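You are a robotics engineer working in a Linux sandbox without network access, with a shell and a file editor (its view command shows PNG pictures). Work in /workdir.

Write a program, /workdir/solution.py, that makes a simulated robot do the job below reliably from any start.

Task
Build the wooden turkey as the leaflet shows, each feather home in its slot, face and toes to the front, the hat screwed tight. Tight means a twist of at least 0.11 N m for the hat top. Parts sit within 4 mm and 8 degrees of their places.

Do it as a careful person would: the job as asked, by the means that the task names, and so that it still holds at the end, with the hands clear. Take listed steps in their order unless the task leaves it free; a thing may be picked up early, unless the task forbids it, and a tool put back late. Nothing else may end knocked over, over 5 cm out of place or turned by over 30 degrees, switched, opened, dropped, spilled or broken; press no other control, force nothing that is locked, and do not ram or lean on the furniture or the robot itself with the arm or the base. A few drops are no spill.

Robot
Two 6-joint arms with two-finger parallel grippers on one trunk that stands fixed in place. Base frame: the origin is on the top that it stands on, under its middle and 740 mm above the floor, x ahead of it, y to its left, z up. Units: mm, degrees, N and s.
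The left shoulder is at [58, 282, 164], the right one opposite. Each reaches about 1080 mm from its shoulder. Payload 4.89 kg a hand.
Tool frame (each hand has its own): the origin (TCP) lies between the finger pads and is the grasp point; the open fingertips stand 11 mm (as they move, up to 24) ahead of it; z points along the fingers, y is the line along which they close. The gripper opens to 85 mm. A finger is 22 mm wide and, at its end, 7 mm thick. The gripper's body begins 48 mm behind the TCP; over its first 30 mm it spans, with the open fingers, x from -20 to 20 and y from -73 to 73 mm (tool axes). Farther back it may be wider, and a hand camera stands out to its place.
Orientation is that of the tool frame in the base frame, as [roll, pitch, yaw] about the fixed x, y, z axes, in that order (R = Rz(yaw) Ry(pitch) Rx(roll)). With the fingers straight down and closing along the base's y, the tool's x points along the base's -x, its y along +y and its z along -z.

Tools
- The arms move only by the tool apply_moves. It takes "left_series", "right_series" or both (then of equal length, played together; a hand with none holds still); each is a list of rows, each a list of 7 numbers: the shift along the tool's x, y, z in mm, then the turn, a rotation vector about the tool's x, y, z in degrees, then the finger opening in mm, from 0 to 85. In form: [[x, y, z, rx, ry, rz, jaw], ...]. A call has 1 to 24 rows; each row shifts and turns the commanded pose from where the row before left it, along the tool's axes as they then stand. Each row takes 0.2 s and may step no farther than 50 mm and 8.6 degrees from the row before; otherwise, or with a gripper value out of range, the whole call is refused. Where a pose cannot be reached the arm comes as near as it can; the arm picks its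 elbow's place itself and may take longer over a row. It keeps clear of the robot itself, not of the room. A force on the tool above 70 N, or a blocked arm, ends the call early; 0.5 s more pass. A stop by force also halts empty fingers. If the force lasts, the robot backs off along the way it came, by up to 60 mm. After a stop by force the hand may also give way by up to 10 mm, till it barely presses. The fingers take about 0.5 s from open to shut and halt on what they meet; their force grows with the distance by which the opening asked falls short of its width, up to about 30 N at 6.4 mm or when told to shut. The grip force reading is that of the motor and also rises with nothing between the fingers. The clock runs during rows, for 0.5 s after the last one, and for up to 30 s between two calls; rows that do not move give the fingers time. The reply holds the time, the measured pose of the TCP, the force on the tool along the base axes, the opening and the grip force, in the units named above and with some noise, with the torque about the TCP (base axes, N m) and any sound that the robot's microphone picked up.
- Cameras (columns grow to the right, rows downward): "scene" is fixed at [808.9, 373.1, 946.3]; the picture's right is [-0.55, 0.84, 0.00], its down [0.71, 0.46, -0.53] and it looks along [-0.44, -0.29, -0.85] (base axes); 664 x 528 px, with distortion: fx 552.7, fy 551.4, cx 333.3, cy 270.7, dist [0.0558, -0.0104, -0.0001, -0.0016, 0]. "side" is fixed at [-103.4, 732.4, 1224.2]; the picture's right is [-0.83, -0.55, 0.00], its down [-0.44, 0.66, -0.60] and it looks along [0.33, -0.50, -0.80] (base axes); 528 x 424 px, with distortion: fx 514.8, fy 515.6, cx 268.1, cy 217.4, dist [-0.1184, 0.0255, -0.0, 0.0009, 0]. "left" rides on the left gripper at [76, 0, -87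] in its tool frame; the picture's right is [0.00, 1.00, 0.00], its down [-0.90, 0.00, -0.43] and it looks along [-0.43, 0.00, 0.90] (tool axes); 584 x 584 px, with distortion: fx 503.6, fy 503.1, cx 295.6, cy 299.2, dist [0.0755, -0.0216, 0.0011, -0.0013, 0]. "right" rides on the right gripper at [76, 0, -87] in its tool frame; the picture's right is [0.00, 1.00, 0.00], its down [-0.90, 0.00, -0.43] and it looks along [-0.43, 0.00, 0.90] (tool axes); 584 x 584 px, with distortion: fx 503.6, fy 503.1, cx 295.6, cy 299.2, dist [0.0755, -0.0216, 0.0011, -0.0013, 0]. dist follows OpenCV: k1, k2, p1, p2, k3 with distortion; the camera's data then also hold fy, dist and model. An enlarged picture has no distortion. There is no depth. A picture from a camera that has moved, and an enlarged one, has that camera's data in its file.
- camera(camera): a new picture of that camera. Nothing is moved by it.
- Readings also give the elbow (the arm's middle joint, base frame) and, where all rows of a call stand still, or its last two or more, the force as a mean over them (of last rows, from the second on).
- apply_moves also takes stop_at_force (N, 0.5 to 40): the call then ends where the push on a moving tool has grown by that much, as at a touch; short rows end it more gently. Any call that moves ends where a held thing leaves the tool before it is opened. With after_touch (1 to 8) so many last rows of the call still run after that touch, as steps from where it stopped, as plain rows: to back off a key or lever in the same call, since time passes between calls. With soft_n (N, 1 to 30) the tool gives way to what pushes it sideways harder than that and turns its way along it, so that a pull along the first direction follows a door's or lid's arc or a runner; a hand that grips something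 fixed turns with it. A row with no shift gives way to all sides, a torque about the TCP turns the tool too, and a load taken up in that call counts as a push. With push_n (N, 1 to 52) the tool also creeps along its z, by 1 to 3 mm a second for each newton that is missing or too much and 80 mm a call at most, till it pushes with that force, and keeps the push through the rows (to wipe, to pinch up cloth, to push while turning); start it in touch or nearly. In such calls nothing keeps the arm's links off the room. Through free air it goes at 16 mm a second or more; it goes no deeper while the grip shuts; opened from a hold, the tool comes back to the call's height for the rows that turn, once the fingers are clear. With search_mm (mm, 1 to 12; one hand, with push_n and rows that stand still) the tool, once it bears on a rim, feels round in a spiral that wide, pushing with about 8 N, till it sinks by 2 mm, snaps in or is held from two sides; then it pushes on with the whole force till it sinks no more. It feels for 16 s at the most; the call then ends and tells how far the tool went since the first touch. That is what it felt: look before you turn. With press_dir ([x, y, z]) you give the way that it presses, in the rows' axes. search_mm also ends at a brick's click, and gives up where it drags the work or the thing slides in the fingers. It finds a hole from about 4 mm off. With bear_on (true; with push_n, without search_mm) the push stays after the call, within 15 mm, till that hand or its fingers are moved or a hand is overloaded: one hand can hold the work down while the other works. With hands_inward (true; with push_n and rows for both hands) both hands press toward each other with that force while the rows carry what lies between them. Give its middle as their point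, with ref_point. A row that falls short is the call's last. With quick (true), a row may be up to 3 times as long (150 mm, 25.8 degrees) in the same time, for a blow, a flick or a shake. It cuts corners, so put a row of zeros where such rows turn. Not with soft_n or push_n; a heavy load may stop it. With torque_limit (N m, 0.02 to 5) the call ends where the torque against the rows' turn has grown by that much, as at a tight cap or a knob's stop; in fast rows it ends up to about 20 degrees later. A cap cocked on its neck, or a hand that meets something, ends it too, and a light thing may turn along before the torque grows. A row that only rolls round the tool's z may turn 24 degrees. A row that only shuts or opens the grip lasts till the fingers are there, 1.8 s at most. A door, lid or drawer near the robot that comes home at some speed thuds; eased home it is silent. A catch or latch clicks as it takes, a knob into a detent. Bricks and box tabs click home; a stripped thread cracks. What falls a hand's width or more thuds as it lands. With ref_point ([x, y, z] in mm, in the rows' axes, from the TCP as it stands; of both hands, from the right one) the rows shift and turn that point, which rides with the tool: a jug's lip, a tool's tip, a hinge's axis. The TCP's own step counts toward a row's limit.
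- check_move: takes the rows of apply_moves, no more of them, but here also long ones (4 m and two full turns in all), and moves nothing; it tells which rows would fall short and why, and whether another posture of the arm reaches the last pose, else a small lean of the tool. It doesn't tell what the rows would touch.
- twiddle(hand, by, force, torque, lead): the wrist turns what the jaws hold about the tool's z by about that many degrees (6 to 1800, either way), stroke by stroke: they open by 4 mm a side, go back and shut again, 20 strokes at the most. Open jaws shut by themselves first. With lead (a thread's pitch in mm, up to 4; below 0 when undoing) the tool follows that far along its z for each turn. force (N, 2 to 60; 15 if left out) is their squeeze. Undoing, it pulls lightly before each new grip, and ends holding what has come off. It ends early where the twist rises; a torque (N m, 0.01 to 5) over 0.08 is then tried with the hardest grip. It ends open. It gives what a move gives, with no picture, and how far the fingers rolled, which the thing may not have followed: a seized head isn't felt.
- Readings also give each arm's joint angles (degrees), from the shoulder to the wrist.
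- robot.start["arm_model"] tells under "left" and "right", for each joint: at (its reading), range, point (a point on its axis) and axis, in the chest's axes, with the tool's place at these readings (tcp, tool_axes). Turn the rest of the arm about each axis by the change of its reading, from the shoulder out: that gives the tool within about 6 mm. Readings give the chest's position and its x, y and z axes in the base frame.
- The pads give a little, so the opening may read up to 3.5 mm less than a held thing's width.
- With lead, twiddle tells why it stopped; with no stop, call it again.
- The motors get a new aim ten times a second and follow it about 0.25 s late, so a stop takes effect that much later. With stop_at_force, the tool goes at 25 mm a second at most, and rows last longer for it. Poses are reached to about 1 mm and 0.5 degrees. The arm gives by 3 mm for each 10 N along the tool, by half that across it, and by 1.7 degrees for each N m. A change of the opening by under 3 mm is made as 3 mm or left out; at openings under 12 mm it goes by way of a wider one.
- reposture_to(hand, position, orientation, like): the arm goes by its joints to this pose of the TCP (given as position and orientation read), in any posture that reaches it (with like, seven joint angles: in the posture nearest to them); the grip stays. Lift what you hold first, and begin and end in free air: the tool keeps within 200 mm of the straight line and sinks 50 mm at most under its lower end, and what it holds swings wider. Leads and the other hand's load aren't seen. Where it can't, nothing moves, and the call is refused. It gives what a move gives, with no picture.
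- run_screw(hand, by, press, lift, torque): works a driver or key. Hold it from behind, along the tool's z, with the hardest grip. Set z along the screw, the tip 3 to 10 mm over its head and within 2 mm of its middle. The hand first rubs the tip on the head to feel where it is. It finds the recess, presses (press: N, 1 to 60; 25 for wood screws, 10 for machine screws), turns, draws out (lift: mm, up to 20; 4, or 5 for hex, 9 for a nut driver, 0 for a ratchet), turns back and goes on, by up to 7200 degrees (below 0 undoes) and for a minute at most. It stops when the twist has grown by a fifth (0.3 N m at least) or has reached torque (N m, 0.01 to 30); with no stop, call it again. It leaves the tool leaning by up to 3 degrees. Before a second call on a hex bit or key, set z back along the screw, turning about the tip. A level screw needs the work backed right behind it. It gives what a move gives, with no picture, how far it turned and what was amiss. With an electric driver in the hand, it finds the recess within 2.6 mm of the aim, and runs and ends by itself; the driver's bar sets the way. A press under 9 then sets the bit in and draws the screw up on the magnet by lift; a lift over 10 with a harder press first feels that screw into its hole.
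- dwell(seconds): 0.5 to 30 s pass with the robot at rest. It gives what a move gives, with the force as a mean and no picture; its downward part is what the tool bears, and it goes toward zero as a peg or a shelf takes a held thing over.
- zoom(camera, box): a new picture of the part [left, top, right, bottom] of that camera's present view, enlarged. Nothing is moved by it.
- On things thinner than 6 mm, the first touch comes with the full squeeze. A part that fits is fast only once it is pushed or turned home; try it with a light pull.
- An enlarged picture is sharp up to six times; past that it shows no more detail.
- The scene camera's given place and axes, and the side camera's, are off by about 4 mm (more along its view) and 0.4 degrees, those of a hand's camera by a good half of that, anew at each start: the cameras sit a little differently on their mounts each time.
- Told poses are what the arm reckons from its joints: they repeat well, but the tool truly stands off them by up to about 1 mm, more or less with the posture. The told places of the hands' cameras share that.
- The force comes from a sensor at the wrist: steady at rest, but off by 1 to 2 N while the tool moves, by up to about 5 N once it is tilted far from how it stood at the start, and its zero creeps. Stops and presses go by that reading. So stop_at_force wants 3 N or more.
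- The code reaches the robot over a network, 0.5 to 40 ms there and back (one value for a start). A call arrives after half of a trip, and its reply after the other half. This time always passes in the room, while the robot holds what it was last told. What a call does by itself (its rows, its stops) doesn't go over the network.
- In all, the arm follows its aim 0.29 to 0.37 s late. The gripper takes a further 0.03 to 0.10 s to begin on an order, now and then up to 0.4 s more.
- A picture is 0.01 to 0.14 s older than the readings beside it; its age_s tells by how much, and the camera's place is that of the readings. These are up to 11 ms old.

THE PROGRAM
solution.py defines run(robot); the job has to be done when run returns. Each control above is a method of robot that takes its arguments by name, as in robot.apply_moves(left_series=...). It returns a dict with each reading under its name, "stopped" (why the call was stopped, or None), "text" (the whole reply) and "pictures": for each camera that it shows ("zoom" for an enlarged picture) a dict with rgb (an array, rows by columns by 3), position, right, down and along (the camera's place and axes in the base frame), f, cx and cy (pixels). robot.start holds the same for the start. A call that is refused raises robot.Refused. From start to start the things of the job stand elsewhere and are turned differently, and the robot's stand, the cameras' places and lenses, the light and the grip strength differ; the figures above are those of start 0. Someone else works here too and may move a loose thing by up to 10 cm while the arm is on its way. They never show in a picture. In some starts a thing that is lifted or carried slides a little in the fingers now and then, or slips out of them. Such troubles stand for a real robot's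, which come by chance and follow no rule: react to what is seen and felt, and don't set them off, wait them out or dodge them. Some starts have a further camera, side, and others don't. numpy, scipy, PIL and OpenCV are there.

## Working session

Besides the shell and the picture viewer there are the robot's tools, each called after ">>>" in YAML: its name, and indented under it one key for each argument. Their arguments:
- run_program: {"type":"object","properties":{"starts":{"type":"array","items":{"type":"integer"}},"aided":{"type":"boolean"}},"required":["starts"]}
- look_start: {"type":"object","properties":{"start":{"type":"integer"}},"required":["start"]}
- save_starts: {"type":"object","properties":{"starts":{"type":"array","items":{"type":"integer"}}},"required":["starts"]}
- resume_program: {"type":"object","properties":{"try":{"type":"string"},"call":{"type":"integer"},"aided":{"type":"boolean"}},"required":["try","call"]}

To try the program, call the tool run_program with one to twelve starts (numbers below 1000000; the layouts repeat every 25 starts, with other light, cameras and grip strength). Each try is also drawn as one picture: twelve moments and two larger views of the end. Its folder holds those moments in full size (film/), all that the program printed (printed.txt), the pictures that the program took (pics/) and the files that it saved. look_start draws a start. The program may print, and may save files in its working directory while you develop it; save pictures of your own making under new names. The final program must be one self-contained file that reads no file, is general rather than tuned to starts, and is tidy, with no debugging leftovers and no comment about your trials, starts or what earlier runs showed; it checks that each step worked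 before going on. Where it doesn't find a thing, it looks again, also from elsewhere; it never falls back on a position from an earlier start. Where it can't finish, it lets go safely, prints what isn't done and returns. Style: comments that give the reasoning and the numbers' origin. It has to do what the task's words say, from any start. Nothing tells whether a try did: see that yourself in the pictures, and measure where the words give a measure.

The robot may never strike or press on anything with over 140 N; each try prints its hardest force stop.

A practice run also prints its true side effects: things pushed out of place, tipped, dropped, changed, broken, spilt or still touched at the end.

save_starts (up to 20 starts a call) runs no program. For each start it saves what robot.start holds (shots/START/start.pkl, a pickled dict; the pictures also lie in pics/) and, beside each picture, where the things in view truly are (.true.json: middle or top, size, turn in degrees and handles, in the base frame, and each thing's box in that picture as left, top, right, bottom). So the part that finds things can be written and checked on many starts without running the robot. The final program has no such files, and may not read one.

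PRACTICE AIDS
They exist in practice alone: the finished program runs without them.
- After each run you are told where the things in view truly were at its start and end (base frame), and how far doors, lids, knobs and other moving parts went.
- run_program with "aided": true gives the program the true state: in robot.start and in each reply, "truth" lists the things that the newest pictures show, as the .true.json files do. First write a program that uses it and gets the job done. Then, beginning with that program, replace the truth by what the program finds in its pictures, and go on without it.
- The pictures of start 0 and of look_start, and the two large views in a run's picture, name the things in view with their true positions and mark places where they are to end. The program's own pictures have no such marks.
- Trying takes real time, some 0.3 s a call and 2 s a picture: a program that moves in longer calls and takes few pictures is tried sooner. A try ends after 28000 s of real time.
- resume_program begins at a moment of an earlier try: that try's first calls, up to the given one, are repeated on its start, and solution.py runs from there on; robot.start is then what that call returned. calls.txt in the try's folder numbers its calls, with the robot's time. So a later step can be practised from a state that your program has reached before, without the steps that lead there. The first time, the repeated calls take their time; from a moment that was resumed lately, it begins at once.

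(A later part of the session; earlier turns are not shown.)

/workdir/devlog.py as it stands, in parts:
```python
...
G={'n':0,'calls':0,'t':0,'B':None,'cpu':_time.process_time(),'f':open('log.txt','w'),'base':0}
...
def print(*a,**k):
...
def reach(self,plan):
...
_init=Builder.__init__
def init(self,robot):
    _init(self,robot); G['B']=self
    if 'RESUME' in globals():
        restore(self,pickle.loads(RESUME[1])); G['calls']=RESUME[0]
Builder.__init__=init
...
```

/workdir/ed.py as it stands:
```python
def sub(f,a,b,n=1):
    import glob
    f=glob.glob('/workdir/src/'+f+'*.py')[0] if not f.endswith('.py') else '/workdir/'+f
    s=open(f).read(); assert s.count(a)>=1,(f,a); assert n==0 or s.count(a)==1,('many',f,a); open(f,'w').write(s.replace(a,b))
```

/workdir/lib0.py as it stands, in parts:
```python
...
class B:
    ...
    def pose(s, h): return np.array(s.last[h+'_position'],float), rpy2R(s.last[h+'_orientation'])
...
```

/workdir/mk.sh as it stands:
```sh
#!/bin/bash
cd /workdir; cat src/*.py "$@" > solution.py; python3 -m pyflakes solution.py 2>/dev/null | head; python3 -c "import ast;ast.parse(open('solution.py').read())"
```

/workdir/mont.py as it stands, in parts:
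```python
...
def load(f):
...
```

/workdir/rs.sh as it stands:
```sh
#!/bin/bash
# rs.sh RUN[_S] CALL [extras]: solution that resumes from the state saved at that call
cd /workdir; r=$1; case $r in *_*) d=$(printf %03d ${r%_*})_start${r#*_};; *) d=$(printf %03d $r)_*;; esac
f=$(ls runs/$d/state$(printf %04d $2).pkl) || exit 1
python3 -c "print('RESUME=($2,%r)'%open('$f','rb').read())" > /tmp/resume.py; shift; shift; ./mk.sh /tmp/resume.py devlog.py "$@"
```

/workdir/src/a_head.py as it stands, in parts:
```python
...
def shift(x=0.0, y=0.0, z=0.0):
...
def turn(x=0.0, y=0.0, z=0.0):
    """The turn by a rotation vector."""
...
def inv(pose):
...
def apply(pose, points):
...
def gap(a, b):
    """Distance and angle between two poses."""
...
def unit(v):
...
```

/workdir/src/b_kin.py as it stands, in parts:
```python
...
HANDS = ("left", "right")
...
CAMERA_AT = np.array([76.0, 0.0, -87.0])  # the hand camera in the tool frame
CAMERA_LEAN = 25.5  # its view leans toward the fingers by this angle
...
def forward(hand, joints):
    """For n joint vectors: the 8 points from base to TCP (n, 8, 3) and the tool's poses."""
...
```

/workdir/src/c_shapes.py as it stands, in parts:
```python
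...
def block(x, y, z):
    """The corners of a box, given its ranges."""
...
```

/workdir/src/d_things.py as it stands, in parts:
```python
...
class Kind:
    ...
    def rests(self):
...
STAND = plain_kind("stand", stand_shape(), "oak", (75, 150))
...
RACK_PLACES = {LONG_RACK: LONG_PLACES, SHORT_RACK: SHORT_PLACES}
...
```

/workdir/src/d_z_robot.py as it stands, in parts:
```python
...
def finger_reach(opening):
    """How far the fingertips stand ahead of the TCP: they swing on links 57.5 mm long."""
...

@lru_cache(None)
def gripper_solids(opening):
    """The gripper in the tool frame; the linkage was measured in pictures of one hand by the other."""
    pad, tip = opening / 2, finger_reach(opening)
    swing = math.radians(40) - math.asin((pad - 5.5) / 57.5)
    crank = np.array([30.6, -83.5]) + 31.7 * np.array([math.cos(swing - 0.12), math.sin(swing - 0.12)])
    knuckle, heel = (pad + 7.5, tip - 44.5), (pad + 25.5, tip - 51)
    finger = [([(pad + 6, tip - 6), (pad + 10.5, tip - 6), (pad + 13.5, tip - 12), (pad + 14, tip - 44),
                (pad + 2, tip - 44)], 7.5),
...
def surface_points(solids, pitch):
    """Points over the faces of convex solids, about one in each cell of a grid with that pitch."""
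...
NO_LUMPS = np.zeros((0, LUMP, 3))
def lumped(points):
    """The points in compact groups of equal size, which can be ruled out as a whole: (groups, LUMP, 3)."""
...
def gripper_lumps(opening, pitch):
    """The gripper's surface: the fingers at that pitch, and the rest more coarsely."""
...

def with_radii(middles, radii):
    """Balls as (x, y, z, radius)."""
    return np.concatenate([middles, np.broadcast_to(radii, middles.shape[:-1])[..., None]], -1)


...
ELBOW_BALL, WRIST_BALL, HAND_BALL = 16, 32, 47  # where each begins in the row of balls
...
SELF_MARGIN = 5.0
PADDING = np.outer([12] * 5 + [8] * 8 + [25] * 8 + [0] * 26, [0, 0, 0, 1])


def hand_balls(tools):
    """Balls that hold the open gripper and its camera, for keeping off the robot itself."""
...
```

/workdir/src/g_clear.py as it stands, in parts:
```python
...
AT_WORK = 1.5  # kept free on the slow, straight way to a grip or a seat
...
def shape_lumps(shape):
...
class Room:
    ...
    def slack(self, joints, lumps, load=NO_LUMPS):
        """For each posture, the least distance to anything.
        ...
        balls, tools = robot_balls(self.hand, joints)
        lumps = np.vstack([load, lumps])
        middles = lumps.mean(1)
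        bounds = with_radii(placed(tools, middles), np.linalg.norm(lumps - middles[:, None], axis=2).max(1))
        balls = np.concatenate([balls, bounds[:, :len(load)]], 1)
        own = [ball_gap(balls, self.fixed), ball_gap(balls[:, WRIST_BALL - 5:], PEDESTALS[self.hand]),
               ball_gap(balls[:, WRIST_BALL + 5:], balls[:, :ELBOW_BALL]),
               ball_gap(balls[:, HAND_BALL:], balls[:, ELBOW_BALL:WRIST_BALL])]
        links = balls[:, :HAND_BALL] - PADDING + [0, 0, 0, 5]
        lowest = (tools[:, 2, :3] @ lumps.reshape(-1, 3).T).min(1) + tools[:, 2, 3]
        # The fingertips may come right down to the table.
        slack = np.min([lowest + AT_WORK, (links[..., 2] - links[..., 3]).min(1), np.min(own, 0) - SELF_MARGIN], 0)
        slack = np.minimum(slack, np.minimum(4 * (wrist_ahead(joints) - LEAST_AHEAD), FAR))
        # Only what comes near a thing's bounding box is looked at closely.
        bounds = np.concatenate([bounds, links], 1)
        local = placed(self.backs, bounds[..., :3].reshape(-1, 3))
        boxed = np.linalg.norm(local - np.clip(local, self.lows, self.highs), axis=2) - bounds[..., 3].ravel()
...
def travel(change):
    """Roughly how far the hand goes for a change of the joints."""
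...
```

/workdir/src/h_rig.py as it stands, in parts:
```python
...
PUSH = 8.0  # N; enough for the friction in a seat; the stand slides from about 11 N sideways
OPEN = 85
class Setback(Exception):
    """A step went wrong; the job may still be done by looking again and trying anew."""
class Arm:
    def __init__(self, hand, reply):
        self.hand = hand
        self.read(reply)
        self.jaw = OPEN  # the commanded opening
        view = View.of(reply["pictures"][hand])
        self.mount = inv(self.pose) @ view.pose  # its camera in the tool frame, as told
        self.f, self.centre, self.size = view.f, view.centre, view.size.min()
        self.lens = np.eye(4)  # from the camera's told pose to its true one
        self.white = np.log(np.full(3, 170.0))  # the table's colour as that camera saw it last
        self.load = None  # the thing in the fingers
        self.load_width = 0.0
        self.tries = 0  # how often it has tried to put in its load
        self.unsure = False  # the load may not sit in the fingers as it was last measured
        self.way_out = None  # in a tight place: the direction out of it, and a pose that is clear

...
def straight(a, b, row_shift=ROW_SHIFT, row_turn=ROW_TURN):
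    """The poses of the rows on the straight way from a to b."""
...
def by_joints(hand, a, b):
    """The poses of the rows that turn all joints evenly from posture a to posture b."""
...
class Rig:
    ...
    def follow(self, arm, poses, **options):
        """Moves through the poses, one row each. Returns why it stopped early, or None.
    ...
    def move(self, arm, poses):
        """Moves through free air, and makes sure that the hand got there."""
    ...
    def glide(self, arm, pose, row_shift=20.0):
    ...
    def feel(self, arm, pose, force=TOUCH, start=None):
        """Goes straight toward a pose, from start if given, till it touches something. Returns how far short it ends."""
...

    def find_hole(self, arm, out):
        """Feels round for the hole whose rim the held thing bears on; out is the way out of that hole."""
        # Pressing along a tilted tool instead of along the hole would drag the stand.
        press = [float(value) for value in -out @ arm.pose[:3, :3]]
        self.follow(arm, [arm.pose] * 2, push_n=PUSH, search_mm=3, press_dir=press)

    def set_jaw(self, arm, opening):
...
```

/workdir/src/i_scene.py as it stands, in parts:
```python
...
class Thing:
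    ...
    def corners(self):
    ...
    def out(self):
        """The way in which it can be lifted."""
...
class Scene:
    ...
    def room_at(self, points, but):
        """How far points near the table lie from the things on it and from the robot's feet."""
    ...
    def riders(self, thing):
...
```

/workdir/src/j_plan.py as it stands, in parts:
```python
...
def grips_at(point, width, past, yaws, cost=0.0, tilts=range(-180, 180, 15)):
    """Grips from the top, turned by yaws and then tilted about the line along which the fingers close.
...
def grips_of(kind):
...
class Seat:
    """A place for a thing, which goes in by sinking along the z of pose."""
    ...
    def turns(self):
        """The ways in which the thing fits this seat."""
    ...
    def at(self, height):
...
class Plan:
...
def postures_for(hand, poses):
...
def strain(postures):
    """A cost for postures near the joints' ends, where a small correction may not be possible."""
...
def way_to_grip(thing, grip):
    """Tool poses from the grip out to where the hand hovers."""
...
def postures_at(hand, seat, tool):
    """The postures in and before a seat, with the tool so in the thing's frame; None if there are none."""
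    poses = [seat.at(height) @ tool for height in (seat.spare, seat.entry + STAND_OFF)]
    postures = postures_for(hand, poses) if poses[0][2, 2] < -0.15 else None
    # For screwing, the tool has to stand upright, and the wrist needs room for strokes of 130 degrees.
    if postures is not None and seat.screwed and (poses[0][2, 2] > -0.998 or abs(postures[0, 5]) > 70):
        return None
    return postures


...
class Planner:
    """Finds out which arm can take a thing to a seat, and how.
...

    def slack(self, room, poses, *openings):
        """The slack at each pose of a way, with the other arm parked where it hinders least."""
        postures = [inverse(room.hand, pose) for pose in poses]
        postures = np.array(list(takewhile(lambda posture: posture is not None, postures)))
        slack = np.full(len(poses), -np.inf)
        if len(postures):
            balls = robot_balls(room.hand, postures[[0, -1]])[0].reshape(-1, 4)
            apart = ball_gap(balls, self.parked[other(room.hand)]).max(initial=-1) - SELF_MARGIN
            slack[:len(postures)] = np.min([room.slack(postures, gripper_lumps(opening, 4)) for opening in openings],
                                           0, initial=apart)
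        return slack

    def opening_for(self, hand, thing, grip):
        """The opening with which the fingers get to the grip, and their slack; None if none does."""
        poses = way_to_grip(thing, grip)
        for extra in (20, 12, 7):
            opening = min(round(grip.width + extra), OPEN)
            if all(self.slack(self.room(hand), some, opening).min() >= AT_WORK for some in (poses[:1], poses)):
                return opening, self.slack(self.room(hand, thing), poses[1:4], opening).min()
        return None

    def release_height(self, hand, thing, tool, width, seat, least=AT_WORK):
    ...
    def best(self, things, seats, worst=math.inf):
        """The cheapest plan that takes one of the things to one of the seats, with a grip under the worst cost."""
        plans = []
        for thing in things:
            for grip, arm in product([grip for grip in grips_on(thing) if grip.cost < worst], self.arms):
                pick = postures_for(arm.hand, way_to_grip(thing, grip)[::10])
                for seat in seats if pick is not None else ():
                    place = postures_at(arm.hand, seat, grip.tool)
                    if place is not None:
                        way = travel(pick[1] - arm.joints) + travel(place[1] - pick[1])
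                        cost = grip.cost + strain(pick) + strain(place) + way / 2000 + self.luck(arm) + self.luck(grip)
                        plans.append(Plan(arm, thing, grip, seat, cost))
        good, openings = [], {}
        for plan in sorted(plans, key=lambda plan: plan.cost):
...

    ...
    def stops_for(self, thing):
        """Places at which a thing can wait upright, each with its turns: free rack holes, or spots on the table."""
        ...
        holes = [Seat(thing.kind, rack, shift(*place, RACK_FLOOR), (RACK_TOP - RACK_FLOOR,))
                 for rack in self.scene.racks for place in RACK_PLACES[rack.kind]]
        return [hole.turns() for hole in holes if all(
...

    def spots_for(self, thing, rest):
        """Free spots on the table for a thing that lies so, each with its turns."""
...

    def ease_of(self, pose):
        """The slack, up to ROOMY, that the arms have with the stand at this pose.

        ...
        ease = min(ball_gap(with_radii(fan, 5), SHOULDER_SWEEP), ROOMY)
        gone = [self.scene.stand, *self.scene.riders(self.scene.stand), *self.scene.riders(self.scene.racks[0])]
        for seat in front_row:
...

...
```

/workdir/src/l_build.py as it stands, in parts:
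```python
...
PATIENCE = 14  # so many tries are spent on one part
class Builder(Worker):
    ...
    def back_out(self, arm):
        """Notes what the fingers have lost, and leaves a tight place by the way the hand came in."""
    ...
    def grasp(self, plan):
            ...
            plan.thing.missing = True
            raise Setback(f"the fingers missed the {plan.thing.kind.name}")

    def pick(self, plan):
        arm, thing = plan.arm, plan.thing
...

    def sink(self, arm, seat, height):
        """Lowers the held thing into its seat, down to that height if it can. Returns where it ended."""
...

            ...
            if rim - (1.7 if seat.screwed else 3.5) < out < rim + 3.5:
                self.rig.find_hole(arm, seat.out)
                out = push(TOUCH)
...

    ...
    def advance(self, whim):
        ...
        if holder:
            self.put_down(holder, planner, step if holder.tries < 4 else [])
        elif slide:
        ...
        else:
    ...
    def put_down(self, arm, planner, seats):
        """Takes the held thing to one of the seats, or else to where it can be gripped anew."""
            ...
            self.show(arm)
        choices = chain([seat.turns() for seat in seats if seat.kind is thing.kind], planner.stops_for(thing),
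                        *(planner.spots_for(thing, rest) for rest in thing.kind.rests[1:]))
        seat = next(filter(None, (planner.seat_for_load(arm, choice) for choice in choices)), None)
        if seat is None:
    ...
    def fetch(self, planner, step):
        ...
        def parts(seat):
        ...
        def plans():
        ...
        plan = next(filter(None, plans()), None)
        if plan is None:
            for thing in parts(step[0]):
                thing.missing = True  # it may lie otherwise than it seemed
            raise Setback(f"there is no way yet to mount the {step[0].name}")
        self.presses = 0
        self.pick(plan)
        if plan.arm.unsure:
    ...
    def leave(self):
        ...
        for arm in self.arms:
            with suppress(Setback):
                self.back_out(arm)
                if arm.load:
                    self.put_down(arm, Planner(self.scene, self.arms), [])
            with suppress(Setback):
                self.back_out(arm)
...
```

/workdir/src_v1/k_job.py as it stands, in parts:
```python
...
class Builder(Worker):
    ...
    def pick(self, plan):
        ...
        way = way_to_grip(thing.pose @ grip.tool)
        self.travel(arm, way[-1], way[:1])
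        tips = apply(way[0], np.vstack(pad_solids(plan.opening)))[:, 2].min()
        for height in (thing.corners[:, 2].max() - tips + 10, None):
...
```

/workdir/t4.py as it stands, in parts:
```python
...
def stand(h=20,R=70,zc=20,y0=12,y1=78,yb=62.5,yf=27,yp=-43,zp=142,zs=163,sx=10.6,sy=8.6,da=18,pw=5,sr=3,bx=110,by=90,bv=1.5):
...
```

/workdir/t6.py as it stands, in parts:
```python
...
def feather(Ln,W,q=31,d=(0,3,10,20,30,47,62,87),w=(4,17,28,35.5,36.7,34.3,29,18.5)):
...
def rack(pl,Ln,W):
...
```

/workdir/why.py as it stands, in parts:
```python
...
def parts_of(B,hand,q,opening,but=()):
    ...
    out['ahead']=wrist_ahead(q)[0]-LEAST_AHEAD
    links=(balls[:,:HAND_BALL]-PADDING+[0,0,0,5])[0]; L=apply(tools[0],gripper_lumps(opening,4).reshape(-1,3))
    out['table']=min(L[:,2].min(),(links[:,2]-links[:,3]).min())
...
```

```bash
cd /workdir && cat > p1.py <<'E'

def run(robot):
    B=Builder(robot); arm=B.rig.arms['left']; rig=B.rig
    green=[t for t in B.scene.feathers if 'green' in t.kind.name][0]; tip=apply(green.pose,[0,0,135]); print('tip',tip,'joints',arm.joints)
    from scipy.optimize import least_squares
    rig.glide(arm,shift(z=60)@arm.pose)
    def posture(s,f,h):
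        def res(x):
            q=np.r_[x,x[1]+x[2],115,60]; p=forward('left',q)[0][0]; side=unit(p[5]-p[4]); ahead=unit(np.cross(side,Z)); ahead*=np.sign(ahead@(p[4]-p[3]))
            return p[4]+s*side+f*ahead-(tip+[0,0,h])
        x=least_squares(res,arm.joints[:3]).x; return np.r_[x,x[1]+x[2],115,60]
    for s,f in ((15,0),(-22,0),(-45,0),(50,0),(90,0),(127,0),(0,-30),(0,30),(40,-40)):
        q=posture(s,f,85); rig.move(arm,by_joints('left',arm.joints,q))
        for h in range(76,30,-3):
            P=forward('left',posture(s,f,h))[1][0]
            if P[2,3]<32: print(s,f,'too low at',h); break
            rig.follow(arm,[P]); t=G['last']['text']
            if 'leant' in t:
                print(s,f,'contact at',h,[l for l in t.split('\n') if 'leant' in l], 'wrist',forward('left',arm.joints)[0][0,4]); 
                if s==15: 
                    robot.camera(camera='scene'); robot.zoom(camera='scene',box=[250,120,450,320])
                break
        rig.glide(arm,shift(z=30)@arm.pose)
E
python3 - <<'E'
import pickle
d=pickle.load(open('/workdir/runs/029_start33/view0289.pkl','rb')); pickle.dump(d['state'],open('/workdir/runs/029_start33/state0289.pkl','wb'))
E
./rs.sh 29_33 289 p1.py
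```

```text
(no output)
```

>>> resume_program:
  try: "029_start33"
  call: 289

```text
start 33: the program crashed; ended at 404 s after 0 calls; force stops 0; side effects: none; picture: runs/031_start33/film.png
truly, at the start (base frame, mm): turkey stand middle [231.0, -34.0, 81.0], turned -171.0 degrees; red feather middle [333.0, 168.0, 75.0], turned -115.0 degrees; orange feather middle [404.0, 320.0, 75.0], turned -115.0 degrees; yellow feather middle [426.0, 217.0, 75.0], turned -115.0 degrees; green feather middle [357.0, 219.0, 75.0], turned -115.0 degrees; yellow feather middle [403.0, 166.0, 75.0], turned -115.0 degrees; orange feather middle [380.0, 270.0, 75.0], turned -115.0 degrees; red feather middle [450.0, 268.0, 75.0], turned -115.0 degrees; purple feather middle [342.0, -306.0, 51.0], turned -62.0 degrees; cream feather middle [274.0, -315.0, 51.0], turned -62.0 degrees; blue feather middle [319.0, -263.0, 51.0], turned -62.0 degrees; blue feather middle [251.0, -272.0, 51.0], turned -62.0 degrees; cream feather middle [365.0, -348.0, 51.0], turned -62.0 degrees; purple feather middle [297.0, -357.0, 51.0], turned -62.0 degrees; orange feet middle [156.0, -214.0, 5.0], turned 171.0 degrees; turkey body middle [429.0, -102.0, 28.0], turned 170.0 degrees
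truly, at the end (base frame, mm): turkey stand middle [231.0, -37.0, 81.0], turned -170.0 degrees; red feather middle [149.0, -115.0, 87.0], turned 10.0 degrees; orange feather middle [174.0, -112.0, 113.0], turned 10.0 degrees; yellow feather middle [205.0, -106.0, 129.0], turned -170.0 degrees; green feather middle [242.0, -99.0, 136.0], turned -170.0 degrees; yellow feather middle [279.0, -94.0, 129.0], turned -170.0 degrees; orange feather middle [311.0, -88.0, 113.0], turned -170.0 degrees; red feather middle [335.0, -83.0, 87.0], turned -170.0 degrees; purple feather middle [301.0, -52.0, 84.0], turned 10.0 degrees; cream feather middle [278.0, -56.0, 102.0], turned 10.0 degrees; blue feather middle [251.0, -61.0, 111.0], turned 10.0 degrees; blue feather middle [221.0, -66.0, 111.0], turned 10.0 degrees; cream feather middle [194.0, -71.0, 102.0], turned 10.0 degrees; purple feather middle [171.0, -74.0, 84.0], turned 10.0 degrees; orange feet middle [156.0, -214.0, 5.0], turned 171.0 degrees; turkey body middle [429.0, -102.0, 28.0], turned 170.0 degrees
Traceback (most recent call last):
  File "solution.py", line 2497, in run
    B=Builder(robot); arm=B.rig.arms['left']; rig=B.rig
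  File "solution.py", line 2488, in init
    _init(self,robot); G['B']=self
    ~~~~~^^^^^^^^^^^^
  File "solution.py", line 2041, in __init__
    super().__init__(robot)
    ~~~~~~~~~~~~~~~~^^^^^^^
  File "solution.py", line 1897, in __init__
    self.rig, self.scene = Rig(robot), Scene()
                           ~~~^^^^^^^
  File "solution.py", line 1234, in __init__
    self.arms = {hand: Arm(hand, robot.start) for hand in HANDS}
                       ~~~^^^^^^^^^^^^^^^^^^^
  File "solution.py", line 1184, in __init__
    view = View.of(reply["pictures"][hand])
                   ~~~~~~~~~~~~~~~~~^^^^^^
KeyError: 'right'
```

```bash
cd /workdir && cp runs/029_start33/state0289.pkl runs/029_start33/state0288.pkl && ./rs.sh 29_33 288 p1.py; ls runs | tail -3
```

```text
029_start36
029_start37
031_start33
```

>>> resume_program:
  try: "029_start33"
  call: 288

```text
start 33: the program crashed; ended at 404 s after 0 calls; force stops 0; side effects: none; picture: runs/032_start33/film.png
truly, at the start (base frame, mm): turkey stand middle [231.0, -34.0, 81.0], turned -171.0 degrees; red feather middle [333.0, 168.0, 75.0], turned -115.0 degrees; orange feather middle [404.0, 320.0, 75.0], turned -115.0 degrees; yellow feather middle [426.0, 217.0, 75.0], turned -115.0 degrees; green feather middle [357.0, 219.0, 75.0], turned -115.0 degrees; yellow feather middle [403.0, 166.0, 75.0], turned -115.0 degrees; orange feather middle [380.0, 270.0, 75.0], turned -115.0 degrees; red feather middle [450.0, 268.0, 75.0], turned -115.0 degrees; purple feather middle [342.0, -306.0, 51.0], turned -62.0 degrees; cream feather middle [274.0, -315.0, 51.0], turned -62.0 degrees; blue feather middle [319.0, -263.0, 51.0], turned -62.0 degrees; blue feather middle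 [251.0, -272.0, 51.0], turned -62.0 degrees; cream feather middle [365.0, -348.0, 51.0], turned -62.0 degrees; purple feather middle [297.0, -357.0, 51.0], turned -62.0 degrees; orange feet middle [156.0, -214.0, 5.0], turned 171.0 degrees; turkey body middle [429.0, -102.0, 28.0], turned 170.0 degrees
truly, at the end (base frame, mm): turkey stand middle [231.0, -37.0, 81.0], turned -170.0 degrees; red feather middle [149.0, -115.0, 87.0], turned 10.0 degrees; orange feather middle [174.0, -112.0, 113.0], turned 10.0 degrees; yellow feather middle [205.0, -106.0, 129.0], turned -170.0 degrees; green feather middle [242.0, -99.0, 136.0], turned -170.0 degrees; yellow feather middle [279.0, -94.0, 129.0], turned -170.0 degrees; orange feather middle [311.0, -88.0, 113.0], turned -170.0 degrees; red feather middle [335.0, -83.0, 87.0], turned -170.0 degrees; purple feather middle [301.0, -52.0, 84.0], turned 10.0 degrees; cream feather middle [278.0, -56.0, 102.0], turned 10.0 degrees; blue feather middle [251.0, -61.0, 111.0], turned 10.0 degrees; blue feather middle [221.0, -66.0, 111.0], turned 10.0 degrees; cream feather middle [194.0, -71.0, 102.0], turned 10.0 degrees; purple feather middle [171.0, -74.0, 84.0], turned 10.0 degrees; orange feet middle [156.0, -214.0, 5.0], turned 171.0 degrees; turkey body middle [429.0, -102.0, 28.0], turned 170.0 degrees
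Traceback (most recent call last):
  File "solution.py", line 2497, in run
    B=Builder(robot); arm=B.rig.arms['left']; rig=B.rig
  File "solution.py", line 2488, in init
    _init(self,robot); G['B']=self
    ~~~~~^^^^^^^^^^^^
  File "solution.py", line 2041, in __init__
    super().__init__(robot)
    ~~~~~~~~~~~~~~~~^^^^^^^
  File "solution.py", line 1897, in __init__
    self.rig, self.scene = Rig(robot), Scene()
                           ~~~^^^^^^^
  File "solution.py", line 1234, in __init__
    self.arms = {hand: Arm(hand, robot.start) for hand in HANDS}
                       ~~~^^^^^^^^^^^^^^^^^^^
  File "solution.py", line 1184, in __init__
    view = View.of(reply["pictures"][hand])
                   ~~~~~~~~~~~~~~~~~^^^^^^
KeyError: 'left'
```

```bash
cd /workdir && python3 - <<'E'
from ed import sub
sub('devlog.py',"""def init(self,robot):
    _init""","""def init(self,robot):
    if 'RESUME' in globals():
        rs=[robot.camera(camera=h) for h in HANDS]; robot.start={**rs[1],'pictures':{**rs[0]['pictures'],**rs[1]['pictures']}}
    _init""")
E
./rs.sh 29_33 288 p1.py
```

```text
(no output)
```

>>> resume_program:
  try: "029_start33"
  call: 288

```text
start 33: the program crashed; ended at 404 s after 2 calls; force stops 0; side effects: none; picture: runs/033_start33/film.png
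truly, at the start (base frame, mm): turkey stand middle [231.0, -34.0, 81.0], turned -171.0 degrees; red feather middle [333.0, 168.0, 75.0], turned -115.0 degrees; orange feather middle [404.0, 320.0, 75.0], turned -115.0 degrees; yellow feather middle [426.0, 217.0, 75.0], turned -115.0 degrees; green feather middle [357.0, 219.0, 75.0], turned -115.0 degrees; yellow feather middle [403.0, 166.0, 75.0], turned -115.0 degrees; orange feather middle [380.0, 270.0, 75.0], turned -115.0 degrees; red feather middle [450.0, 268.0, 75.0], turned -115.0 degrees; purple feather middle [342.0, -306.0, 51.0], turned -62.0 degrees; cream feather middle [274.0, -315.0, 51.0], turned -62.0 degrees; blue feather middle [319.0, -263.0, 51.0], turned -62.0 degrees; blue feather middle [251.0, -272.0, 51.0], turned -62.0 degrees; cream feather middle [365.0, -348.0, 51.0], turned -62.0 degrees; purple feather middle [297.0, -357.0, 51.0], turned -62.0 degrees; orange feet middle [156.0, -214.0, 5.0], turned 171.0 degrees; turkey body middle [429.0, -102.0, 28.0], turned 170.0 degrees
truly, at the end (base frame, mm): turkey stand middle [231.0, -37.0, 81.0], turned -170.0 degrees; red feather middle [149.0, -115.0, 87.0], turned 10.0 degrees; orange feather middle [174.0, -112.0, 113.0], turned 10.0 degrees; yellow feather middle [205.0, -106.0, 129.0], turned -170.0 degrees; green feather middle [242.0, -99.0, 136.0], turned -170.0 degrees; yellow feather middle [279.0, -94.0, 129.0], turned -170.0 degrees; orange feather middle [311.0, -88.0, 113.0], turned -170.0 degrees; red feather middle [335.0, -83.0, 87.0], turned -170.0 degrees; purple feather middle [301.0, -52.0, 84.0], turned 10.0 degrees; cream feather middle [278.0, -56.0, 102.0], turned 10.0 degrees; blue feather middle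 [251.0, -61.0, 111.0], turned 10.0 degrees; blue feather middle [221.0, -66.0, 111.0], turned 10.0 degrees; cream feather middle [194.0, -71.0, 102.0], turned 10.0 degrees; purple feather middle [171.0, -74.0, 84.0], turned 10.0 degrees; orange feet middle [156.0, -214.0, 5.0], turned 171.0 degrees; turkey body middle [429.0, -102.0, 28.0], turned 170.0 degrees
Traceback (most recent call last):
  File "solution.py", line 2499, in run
    B=Builder(robot); arm=B.rig.arms['left']; rig=B.rig
  File "solution.py", line 2490, in init
    _init(self,robot); G['B']=self
    ~~~~~^^^^^^^^^^^^
  File "solution.py", line 2041, in __init__
    super().__init__(robot)
    ~~~~~~~~~~~~~~~~^^^^^^^
  File "solution.py", line 1897, in __init__
    self.rig, self.scene = Rig(robot), Scene()
                           ~~~^^^^^^^
  File "solution.py", line 1234, in __init__
    self.arms = {hand: Arm(hand, robot.start) for hand in HANDS}
                       ~~~^^^^^^^^^^^^^^^^^^^
  File "solution.py", line 1182, in __init__
    self.read(reply)
    ~~~~~~~~~^^^^^^^
  File "solution.py", line 1196, in read
    self.pose = shift(*reply[f"{self.hand}_position"])
                       ~~~~~^^^^^^^^^^^^^^^^^^^^^^^^^
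KeyError: 'left_position'
```

```bash
cd /workdir && python3 - <<'E'
from ed import sub
sub('devlog.py',"robot.start={**rs[1],","robot.start={**(robot.start if 'left_position' in robot.start else robot.dwell(seconds=0.5)),")
E
./rs.sh 29_33 288 p1.py
```

```text
(no output)
```

>>> resume_program:
  try: "029_start33"
  call: 288

```text
start 33: the program ran to its end; ended at 502 s after 99 calls; force stops 0; side effects: none; picture: runs/034_start33/film.png
truly, at the start (base frame, mm): turkey stand middle [231.0, -34.0, 81.0], turned -171.0 degrees; red feather middle [333.0, 168.0, 75.0], turned -115.0 degrees; orange feather middle [404.0, 320.0, 75.0], turned -115.0 degrees; yellow feather middle [426.0, 217.0, 75.0], turned -115.0 degrees; green feather middle [357.0, 219.0, 75.0], turned -115.0 degrees; yellow feather middle [403.0, 166.0, 75.0], turned -115.0 degrees; orange feather middle [380.0, 270.0, 75.0], turned -115.0 degrees; red feather middle [450.0, 268.0, 75.0], turned -115.0 degrees; purple feather middle [342.0, -306.0, 51.0], turned -62.0 degrees; cream feather middle [274.0, -315.0, 51.0], turned -62.0 degrees; blue feather middle [319.0, -263.0, 51.0], turned -62.0 degrees; blue feather middle [251.0, -272.0, 51.0], turned -62.0 degrees; cream feather middle [365.0, -348.0, 51.0], turned -62.0 degrees; purple feather middle [297.0, -357.0, 51.0], turned -62.0 degrees; orange feet middle [156.0, -214.0, 5.0], turned 171.0 degrees; turkey body middle [429.0, -102.0, 28.0], turned 170.0 degrees
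truly, at the end (base frame, mm): turkey stand middle [237.0, -30.0, 81.0], turned -165.0 degrees; red feather middle [161.0, -115.0, 87.0], turned 15.0 degrees; orange feather middle [186.0, -109.0, 113.0], turned 15.0 degrees; yellow feather middle [217.0, -100.0, 129.0], turned -165.0 degrees; green feather middle [253.0, -91.0, 136.0], turned -165.0 degrees; yellow feather middle [289.0, -81.0, 129.0], turned -165.0 degrees; orange feather middle [319.0, -72.0, 113.0], turned -165.0 degrees; red feather middle [344.0, -65.0, 87.0], turned -165.0 degrees; purple feather middle [307.0, -39.0, 84.0], turned 15.0 degrees; cream feather middle [285.0, -45.0, 102.0], turned 15.0 degrees; blue feather middle [258.0, -52.0, 111.0], turned 15.0 degrees; blue feather middle [229.0, -60.0, 111.0], turned 15.0 degrees; cream feather middle [202.0, -67.0, 102.0], turned 15.0 degrees; purple feather middle [180.0, -73.0, 84.0], turned 15.0 degrees; orange feet middle [156.0, -214.0, 5.0], turned 171.0 degrees; turkey body middle [429.0, -102.0, 28.0], turned 170.0 degrees
[288] tip [242.5 -99.1 203. ] joints [ 69.2  32.   97.2 129.2  89.8  60.1]
[296] 15 0 contact at 61 ['the left forearm leant on something, up to 16 N'] wrist [256.8 -93.5 266.1]
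[304] -22 0 contact at 61 ['the left forearm leant on something, up to 8 N'] wrist [ 222.4 -105.6  265.1]
[315] -45 0 contact at 52 ['the left forearm leant on something, up to 17 N'] wrist [ 199.4 -112.5  257.3]
[326] 50 0 contact at 52 ['the left forearm leant on something, up to 66 N'] wrist [287.8 -78.3 256.6]
[338] 90 0 too low at 46
[350] 127 0 too low at 46
[362] 0 -30 too low at 46
[370] 0 30 contact at 61 ['the left forearm leant on something, up to 13 N'] wrist [232.5 -71.6 264.9]
[382] 40 -40 too low at 46
```

```bash
cd /workdir && rm -rf src_v4 && cp -r src src_v4 && python3 - <<'E'
from ed import sub
# forearm's end
sub('d_z',"""PADDING = np.outer([12] * 5 + [8] * 8 + [25] * 8 + [0] * 26, [0, 0, 0, 1])
""","""PADDING = np.outer([12] * 5 + [8] * 8 + [25] * 8 + [0] * 26, [0, 0, 0, 1])
# Things are kept 5 mm off the links. The forearm's end bulges out to 72 mm from the wrist's axis.
BULGE = np.outer([5] * 31 + [27] + [5] * 15, [0, 0, 0, 1])
""")
sub('g_',"balls[:, :HAND_BALL] - PADDING + [0, 0, 0, 5]","balls[:, :HAND_BALL] - PADDING + BULGE")
# what the shut fingers and the load sweep
sub('d_z',"""def with_radii(""","""@lru_cache(None)
def pinch_lumps(width):
    \"\"\"The shut gripper with the space between its fingers.\"\"\"
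    between = block((-11, 11), (-width / 2, width / 2), (-48, finger_reach(width) - 5))
    return np.vstack([gripper_lumps(width, 4), lumped(surface_points([between], 3))])


def with_radii(""")
sub('j_','''    def slack(self, room, poses, *openings):
        """The slack at each pose of a way, with the other arm parked where it hinders least."""''',
'''    def slack(self, room, poses, *openings, lumps=NO_LUMPS):
        """The slack at each pose of a way, with the other arm parked where it hinders least."""''')
sub('j_',"""            slack[:len(postures)] = np.min([room.slack(postures, gripper_lumps(opening, 4)) for opening in openings],
                                           0, initial=apart)
""","""            lumps = np.vstack([lumps, *(gripper_lumps(opening, 4) for opening in openings)])
            slack[:len(postures)] = np.minimum(room.slack(postures, lumps), apart)
""")
sub('j_',"""        for extra in (20, 12, 7):
            opening = min(round(grip.width + extra), OPEN)
            if all(self.slack(self.room(hand), some, opening).min() >= AT_WORK for some in (poses[:1], poses)):
                return opening, self.slack(self.room(hand, thing), poses[1:4], opening).min()
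        return None
""","""        openings = (min(round(grip.width + extra), OPEN) for extra in (20, 12, 7))
        opening = next((opening for opening in openings if all(
            self.slack(self.room(hand), some, opening).min() >= AT_WORK for some in (poses[:1], poses))), None)
        if opening is None or not self.comes_alone(hand, thing, grip):
            return None
        return opening, self.slack(self.room(hand, thing), poses[1:4], opening).min()

    def comes_alone(self, hand, thing, grip):
        \"\"\"Whether the fingers pinch nothing else, and nothing is caught as they lift the thing.\"\"\"
        poses, room = way_to_grip(thing, grip), self.room(hand, thing, thing.carrier)
        if self.slack(room, poses, lumps=pinch_lumps(round(grip.width))).min() < (0 if thing.fallen else AT_WORK):
            return False
        load = apply(inv(grip.tool), shape_lumps(thing.kind.shape))
        return thing.fallen or thing.kind is STAND or self.slack(room, poses[1:], lumps=load).min() >= AT_WORK
""")
# the camera has to see the seat
sub('j_',"""    postures = postures_for(hand, poses) if poses[0][2, 2] < -0.15 else None
""","""    sight = unit(apply(inv(poses[1]) @ seat.at(seat.entry), np.zeros(3)) - CAMERA_AT) @ turn(y=-CAMERA_LEAN)[:3, 2]
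    seen = seat.carrier is None or sight > math.cos(math.radians(30))  # the picture's half width
    postures = postures_for(hand, poses) if poses[0][2, 2] < -0.15 and seen else None
""")
# grips that failed
sub('h_',"""        self.unsure = False  # the""","""        self.misses = []  # the poses at which it has failed to take hold since it last did
        self.unsure = False  # the""")
sub('j_',"""                pick = postures_for(arm.hand, way_to_grip(thing, grip)[::10])
""","""                pick = postures_for(arm.hand, way_to_grip(thing, grip)[::10])
                own = grip.cost + self.luck(arm) + self.luck(grip) + sum(
                    max(gap(miss, thing.pose @ grip.tool)) < 12 for miss in arm.misses)
""")
sub('j_',"""                        cost = grip.cost + strain(pick) + strain(place) + way / 2000 + self.luck(arm) + self.luck(grip)
                        plans.append(Plan(arm, thing, grip, seat, cost))""","""                        plans.append(Plan(arm, thing, grip, seat, own + strain(pick) + strain(place) + way / 2000))""")
sub('l_',"""        self.travel(arm, way[-1], way[:1])
""","""        arm.misses.append(way[0])
        self.travel(arm, way[-1], way[:1])
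""")
sub('l_',"""            raise Setback(f"the fingers missed the {plan.thing.kind.name}")
""","""            raise Setback(f"the fingers missed the {plan.thing.kind.name}")
        plan.arm.misses.clear()
""")
# the fan's overhang
sub('j_',"""        The shoulders have to swing past the long feathers, and the short ones leave no choice of grip.\"\"\"""",
"""        The shoulders have to swing past the long feathers, which must not hang over the short ones in their
        rack either; and in their slots the short ones leave no choice of grip.\"\"\"""")
sub('j_',"""        gone = [self.scene.stand""","""        for feather in self.scene.riders(self.scene.racks[1]):
            ease = min(ease, np.linalg.norm((fan - feather.middle)[:, :2], axis=1).min() - 22)
        gone = [self.scene.stand""")
# dragging
sub('j_',"""    def ease_of(self, pose):""","""    def drag_out(self, thing):
        \"\"\"A plan that draws a fallen thing into the open under the shut fingertips; or None.\"\"\"
        def room_after(step):
            points = thing.corners + step
            outside = np.abs(points[:, :2] - np.clip(points[:, :2], *self.scene.region)).max()
            return self.scene.room_at(points, [thing]).min() - outside

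        steps = [apply(turn(z=heading), 50 * X) for heading in range(0, 360, 20)]
        steps = [step for step in steps if min(room_after(step / 4), room_after(step / 2)) > room_after(0) - 1]
        points = apply(thing.pose, np.array(list({grip.point for grip in grips_of(thing.kind)}), float))
        points[:, 2] = np.minimum(points[:, 2] + np.min(thing.kind.shape.high - thing.kind.shape.low), thing.corners[:, 2].max())
        grips = [replace(grip, tool=inv(thing.pose) @ grip.tool, cost=grip.cost + np.linalg.norm(point - thing.middle) / 30)
                 for point in points for grip in grips_at(point, 0, 0, range(0, 360, 45), tilts=(0, -30, 30))]
        for step in sorted(steps, key=lambda step: 10 * self.scene.dice.random() - room_after(step))[:4]:
            for grip, arm in sorted(product(grips, self.arms), key=lambda pair: pair[0].cost + self.luck(*pair)):
                way = way_to_grip(thing, grip)
                way = way[::3] + [shift(*share * step) @ pose for share in (0.5, 1) for pose in way[::5]]
                if self.slack(self.room(arm.hand, thing), way, 0).min() >= AT_WORK:
                    return Plan(arm, thing, grip, Seat(thing.kind, None, shift(*step) @ thing.pose), grip.cost, 0)
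        return None

    def ease_of(self, pose):""")
sub('h_',"""    def find_hole(self, arm, out):
        \"\"\"Feels round for the hole whose rim the held thing bears on; out is the way out of that hole.\"\"\"
        # Pressing along a tilted tool instead of along the hole would drag the stand.
        press = [float(value) for value in -out @ arm.pose[:3, :3]]
        self.follow(arm, [arm.pose] * 2, push_n=PUSH, search_mm=3, press_dir=press)
""","""    def press(self, arm, poses, out, **options):
        \"\"\"Moves through the poses while it presses against the direction out.\"\"\"
        self.follow(arm, poses, push_n=PUSH, press_dir=[float(value) for value in -out @ arm.pose[:3, :3]], **options)
""")
sub('l_',"self.rig.find_hole(arm, seat.out)","self.rig.press(arm, [arm.pose] * 2, seat.out, search_mm=3)")
sub('l_',"""    def sink(self, arm, seat, height):""","""    def drag(self, plan):
        \"\"\"Draws a fallen thing over the table; the pads' rubber holds it better than the table does.\"\"\"
        arm, thing = plan.arm, plan.thing
        step = (plan.seat.at(0) - thing.pose)[:3, 3]
        self.reach(plan)
        thing.missing = True
        self.rig.feel(arm, shift(z=-8) @ thing.pose @ plan.grip.tool)
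        self.rig.press(arm, straight(arm.pose, shift(*step) @ arm.pose, 5.0), Z)
        thing.local = shift(*step) @ thing.pose

    def sink(self, arm, seat, height):""")
sub('l_',"""        if plan is None:
            for thing in parts(step[0]):
                thing.missing = True  # it may lie otherwise than it seemed
            raise""","""        if plan is None:
            for thing in parts(step[0]):
                if thing.fallen and (plan := planner.drag_out(thing)):
                    return self.drag(plan)
                thing.missing = True  # it may lie otherwise than it seemed
            raise""")
# letting go
sub('l_',"""            self.put_down(holder, planner, step if holder.tries < 4 else [])""","""            self.put_down(holder, planner, step)""")
sub('l_',"""        choices = chain([seat.turns() for seat in seats if seat.kind is thing.kind], planner.stops_for(thing),
                        *(planner.spots_for(thing, rest) for rest in thing.kind.rests[1:]))
""","""        choices = chain([seat.turns() for seat in seats if seat.kind is thing.kind and arm.tries < 4],
                        planner.stops_for(thing) if arm.tries < 7 else [],
                        *(planner.spots_for(thing, rest) for rest in thing.kind.rests[::-1]))
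""")
sub('l_',"""            with suppress(Setback):
                self.back_out(arm)
                if arm.load:
                    self.put_down(arm, Planner(self.scene, self.arms), [])
""","""            for whim in range(PATIENCE):
                with suppress(Setback):
                    self.back_out(arm)
                    if arm.load:
                        self.put_down(arm, Planner(self.scene, self.arms, whim), [])
""")
sub('j_',"for rack in self.scene.racks for place in RACK_PLACES[rack.kind]]","for rack in self.scene.racks if not rack.missing for place in RACK_PLACES[rack.kind]]")
E
cat sim2.py; cat src/a_head.py | sed -n 1,80p
```

```text
"""Kinematic walk through the whole job, without pictures."""
from sim import *
import builtins
def rand_layout(B,seed):
    r=np.random.default_rng(seed); sc=B.scene; U=r.uniform
    for t in sc.loose: t.local=None
    sx,sy=U(165,505),U(-130,150)
    gens=[(sc.stand,lambda:(sx,sy,r.choice([-90,-90,90,180,0])+U(-13,13))),
      (sc.racks[0],lambda:(U(260,450),sy+U(230,330),U(-125,-60))),(sc.racks[1],lambda:(U(210,380),sy-U(200,320),U(72,120))),
      (sc.cards[0],lambda:(U(410,565),sy+U(240,380),U(-10,10))),(sc.cards[1],lambda:(U(410,520),sy-U(250,430),U(-10,10)))]
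    gens+=[(t,lambda:(U(-10,520),U(-480,480),U(-180,180))) for t in sc.parts.values()]
    for t,g in gens:
        pts=m.surface_points((t.kind.bulk or t.kind.shape).corners,15.)
        for k in range(3000):
            P=on_table(*g()); q=apply(P,pts)
            d=sc.room_at(q,[t]).min() if sc.known([t]) else 99
            if d>(25 if t not in sc.cards else 10) and (t not in sc.parts.values() or off_robot(q).min()>40): t.put(P); break
        else: return rand_layout(B,seed+100000)
def kinematic(B,log):
    rig=B.rig
    def follow(arm,poses,**k):
        for p in poses:
            q=inverse(arm.hand,p)
            if q is not None: arm.joints=q
        arm.pose=poses[-1]; B.rows+=len(poses)
        arm.width=arm.jaw if arm.jaw>0 else B.w
    rig.follow=follow; rig.look=lambda *a,**k: None; B.rows=0
    def check_site(arm,thing): return [None]
    B.check_site=check_site; B.sight=lambda *a: None
    B.scene.sort_feathers=lambda *a: None; B.scene.in_seat=lambda t,s,v: Fit(s[0],1,100)
    def look_for(t): t.missing=False
    B.look_for=look_for; B.inspect=lambda: setattr(B,'inspected',True)
    def screw(arm,hat,seat): hat.built=seat.name; hat.missing=False; arm.jaw=arm.width=40
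    B.screw=screw
    def sink(arm,seat,h): follow(arm,[seat.at(h)@inv(arm.load.local)]); return h
    B.sink=sink
    def show(arm):
        flip = np.eye(4) if arm.hand == "left" else MIRROR
        B.travel(arm, flip @ SHOWING @ flip); B.travel(B.idle(arm), flip @ aimed_at(apply(SHOWING, [0, 0, 40]), 300, 90, 70) @ flip); arm.unsure=False; log.append('show')
    B.show=show
    reach=B.reach
    def rch(plan):
        B.w=plan.grip.width; t=plan.thing
        if t.kind is STAND: s=step_between(t.pose,plan.seat.at(0)); log.append(f'slide({np.hypot(*s[:2]):.0f},{s[5]:.0f})')
        elif plan.seat.name is None: log.append('relay:'+t.kind.name.replace(' feather',''))
        elif plan.grip.cost>=POOR: log.append('poor:'+plan.seat.name.replace(' feather in',''))
        reach(plan)
    B.reach=rch
    m.print=lambda s: log.append('!'+s[14:70])
def walk(s):
    B=fresh(s if s<13 else 0); log=[]
    if s>=13: rand_layout(B,s)
    st=B.scene.stand.pose; t0=time.time()
    m.PATIENCE=3; kinematic(B,log); B.build(); left=[x.name for st_ in B.open_seats() for x in st_]
    from itertools import groupby
    print(s,f'({st[0,3]:.0f},{st[1,3]:.0f};{yaw_of(st):.0f})','OK' if not left else 'FAIL '+left[0],f'{time.time()-t0:.0f}s rows {B.rows}',' '.join(k+(f'x{n}' if (n:=len(list(g)))>1 else '') for k,g in groupby(log))[:330],flush=True)
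    return B
if __name__=='__main__':
    from multiprocessing import Pool
    def w(s): walk(s)
    with Pool(2) as p: p.map(w,range(int(sys.argv[1]),int(sys.argv[2])),1)
"""Builds the wooden turkey."""
import math
from contextlib import suppress
from dataclasses import dataclass, replace
from functools import lru_cache
from itertools import chain, pairwise, product, takewhile

import cv2
import numpy as np
from scipy.optimize import linear_sum_assignment
from scipy.sparse.csgraph import dijkstra
from scipy.spatial import ConvexHull
from scipy.spatial.transform import Rotation


# ---------------------------------------------------------------- poses
# A pose is a 4 x 4 matrix; lengths are in mm and angles in degrees.

X, Y, Z = np.eye(3)


def shift(x=0.0, y=0.0, z=0.0):
    pose = np.eye(4)
    pose[:3, 3] = x, y, z
    return pose


def turn(x=0.0, y=0.0, z=0.0):
    """The turn by a rotation vector."""
    pose = np.eye(4)
    pose[:3, :3] = cv2.Rodrigues(np.radians([float(x), float(y), float(z)]))[0]
    return pose


def inv(pose):
    out = np.eye(4)
    out[:3, :3] = pose[:3, :3].T
    out[:3, 3] = -pose[:3, :3].T @ pose[:3, 3]
    return out


def apply(pose, points):
    return np.asarray(points, float) @ pose[:3, :3].T + pose[:3, 3]


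def placed(poses, points):
    """The points under each of n poses: (n, points, 3)."""
    return np.asarray(points, float) @ poses[:, :3, :3].transpose(0, 2, 1) + poses[:, None, :3, 3]


def step_between(a, b):
    """Shift and rotation vector that lead from pose a to pose b, in a's axes."""
    rel = inv(a) @ b
    return np.r_[rel[:3, 3], Rotation.from_matrix(rel[:3, :3]).as_rotvec(degrees=True)]


def stepped(step):
    return shift(*step[:3]) @ turn(*step[3:])


def gap(a, b):
    """Distance and angle between two poses."""
    step = step_between(a, b)
    return np.linalg.norm(step[:3]), np.linalg.norm(step[3:])


def on_table(x, y, yaw=0.0, z=0.0):
    return shift(x, y, z) @ turn(z=yaw)


def yaw_of(pose):
    return math.degrees(math.atan2(pose[1, 0], pose[0, 0]))


def unit(v):
    v = np.asarray(v, float)
    return v / np.maximum(np.linalg.norm(v, axis=-1, keepdims=True), 1e-9)


DOWN = turn(y=180)  # the tool with its fingers straight down
```

```bash
cd /workdir && sed -i 's/links=(balls\[:,:HAND_BALL\]-PADDING+\[0,0,0,5\])/links=(balls[:,:HAND_BALL]-PADDING+BULGE)/' why.py; export OMP_NUM_THREADS=1 OPENBLAS_NUM_THREADS=1; timeout 570 python3 sim2.py 0 13; pkill -f sim2.py
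```

```text
1 (501,81;-170) OK 15s rows 1367 slide(47,36)
0 (246,83;-91) OK 16s rows 1450 slide(15,0)
2 (370,-87;13) OK 12s rows 1415 
3 (191,19;-90) OK 15s rows 1495 slide(30,0) relay:short purple
4 (228,-117;-168) OK 29s rows 1680 slide(15,0) relay:hat
6 (367,-0;96) OK 10s rows 1274 
7 (382,145;-95) OK 12s rows 1588 relay:long red show
8 (232,-34;-170) OK 11s rows 1377 
9 (268,79;-85) OK 11s rows 1339 slide(15,0)
10 (289,-29;-90) OK 11s rows 1313 
11 (298,121;-89) OK 12s rows 1250 slide(15,0)
12 (401,-122;89) OK 12s rows 1426 relay:hat
5 (167,65;-92) FAIL body 266s rows 967 slide(21,0) !there is no way yet to mount the body.x3
```

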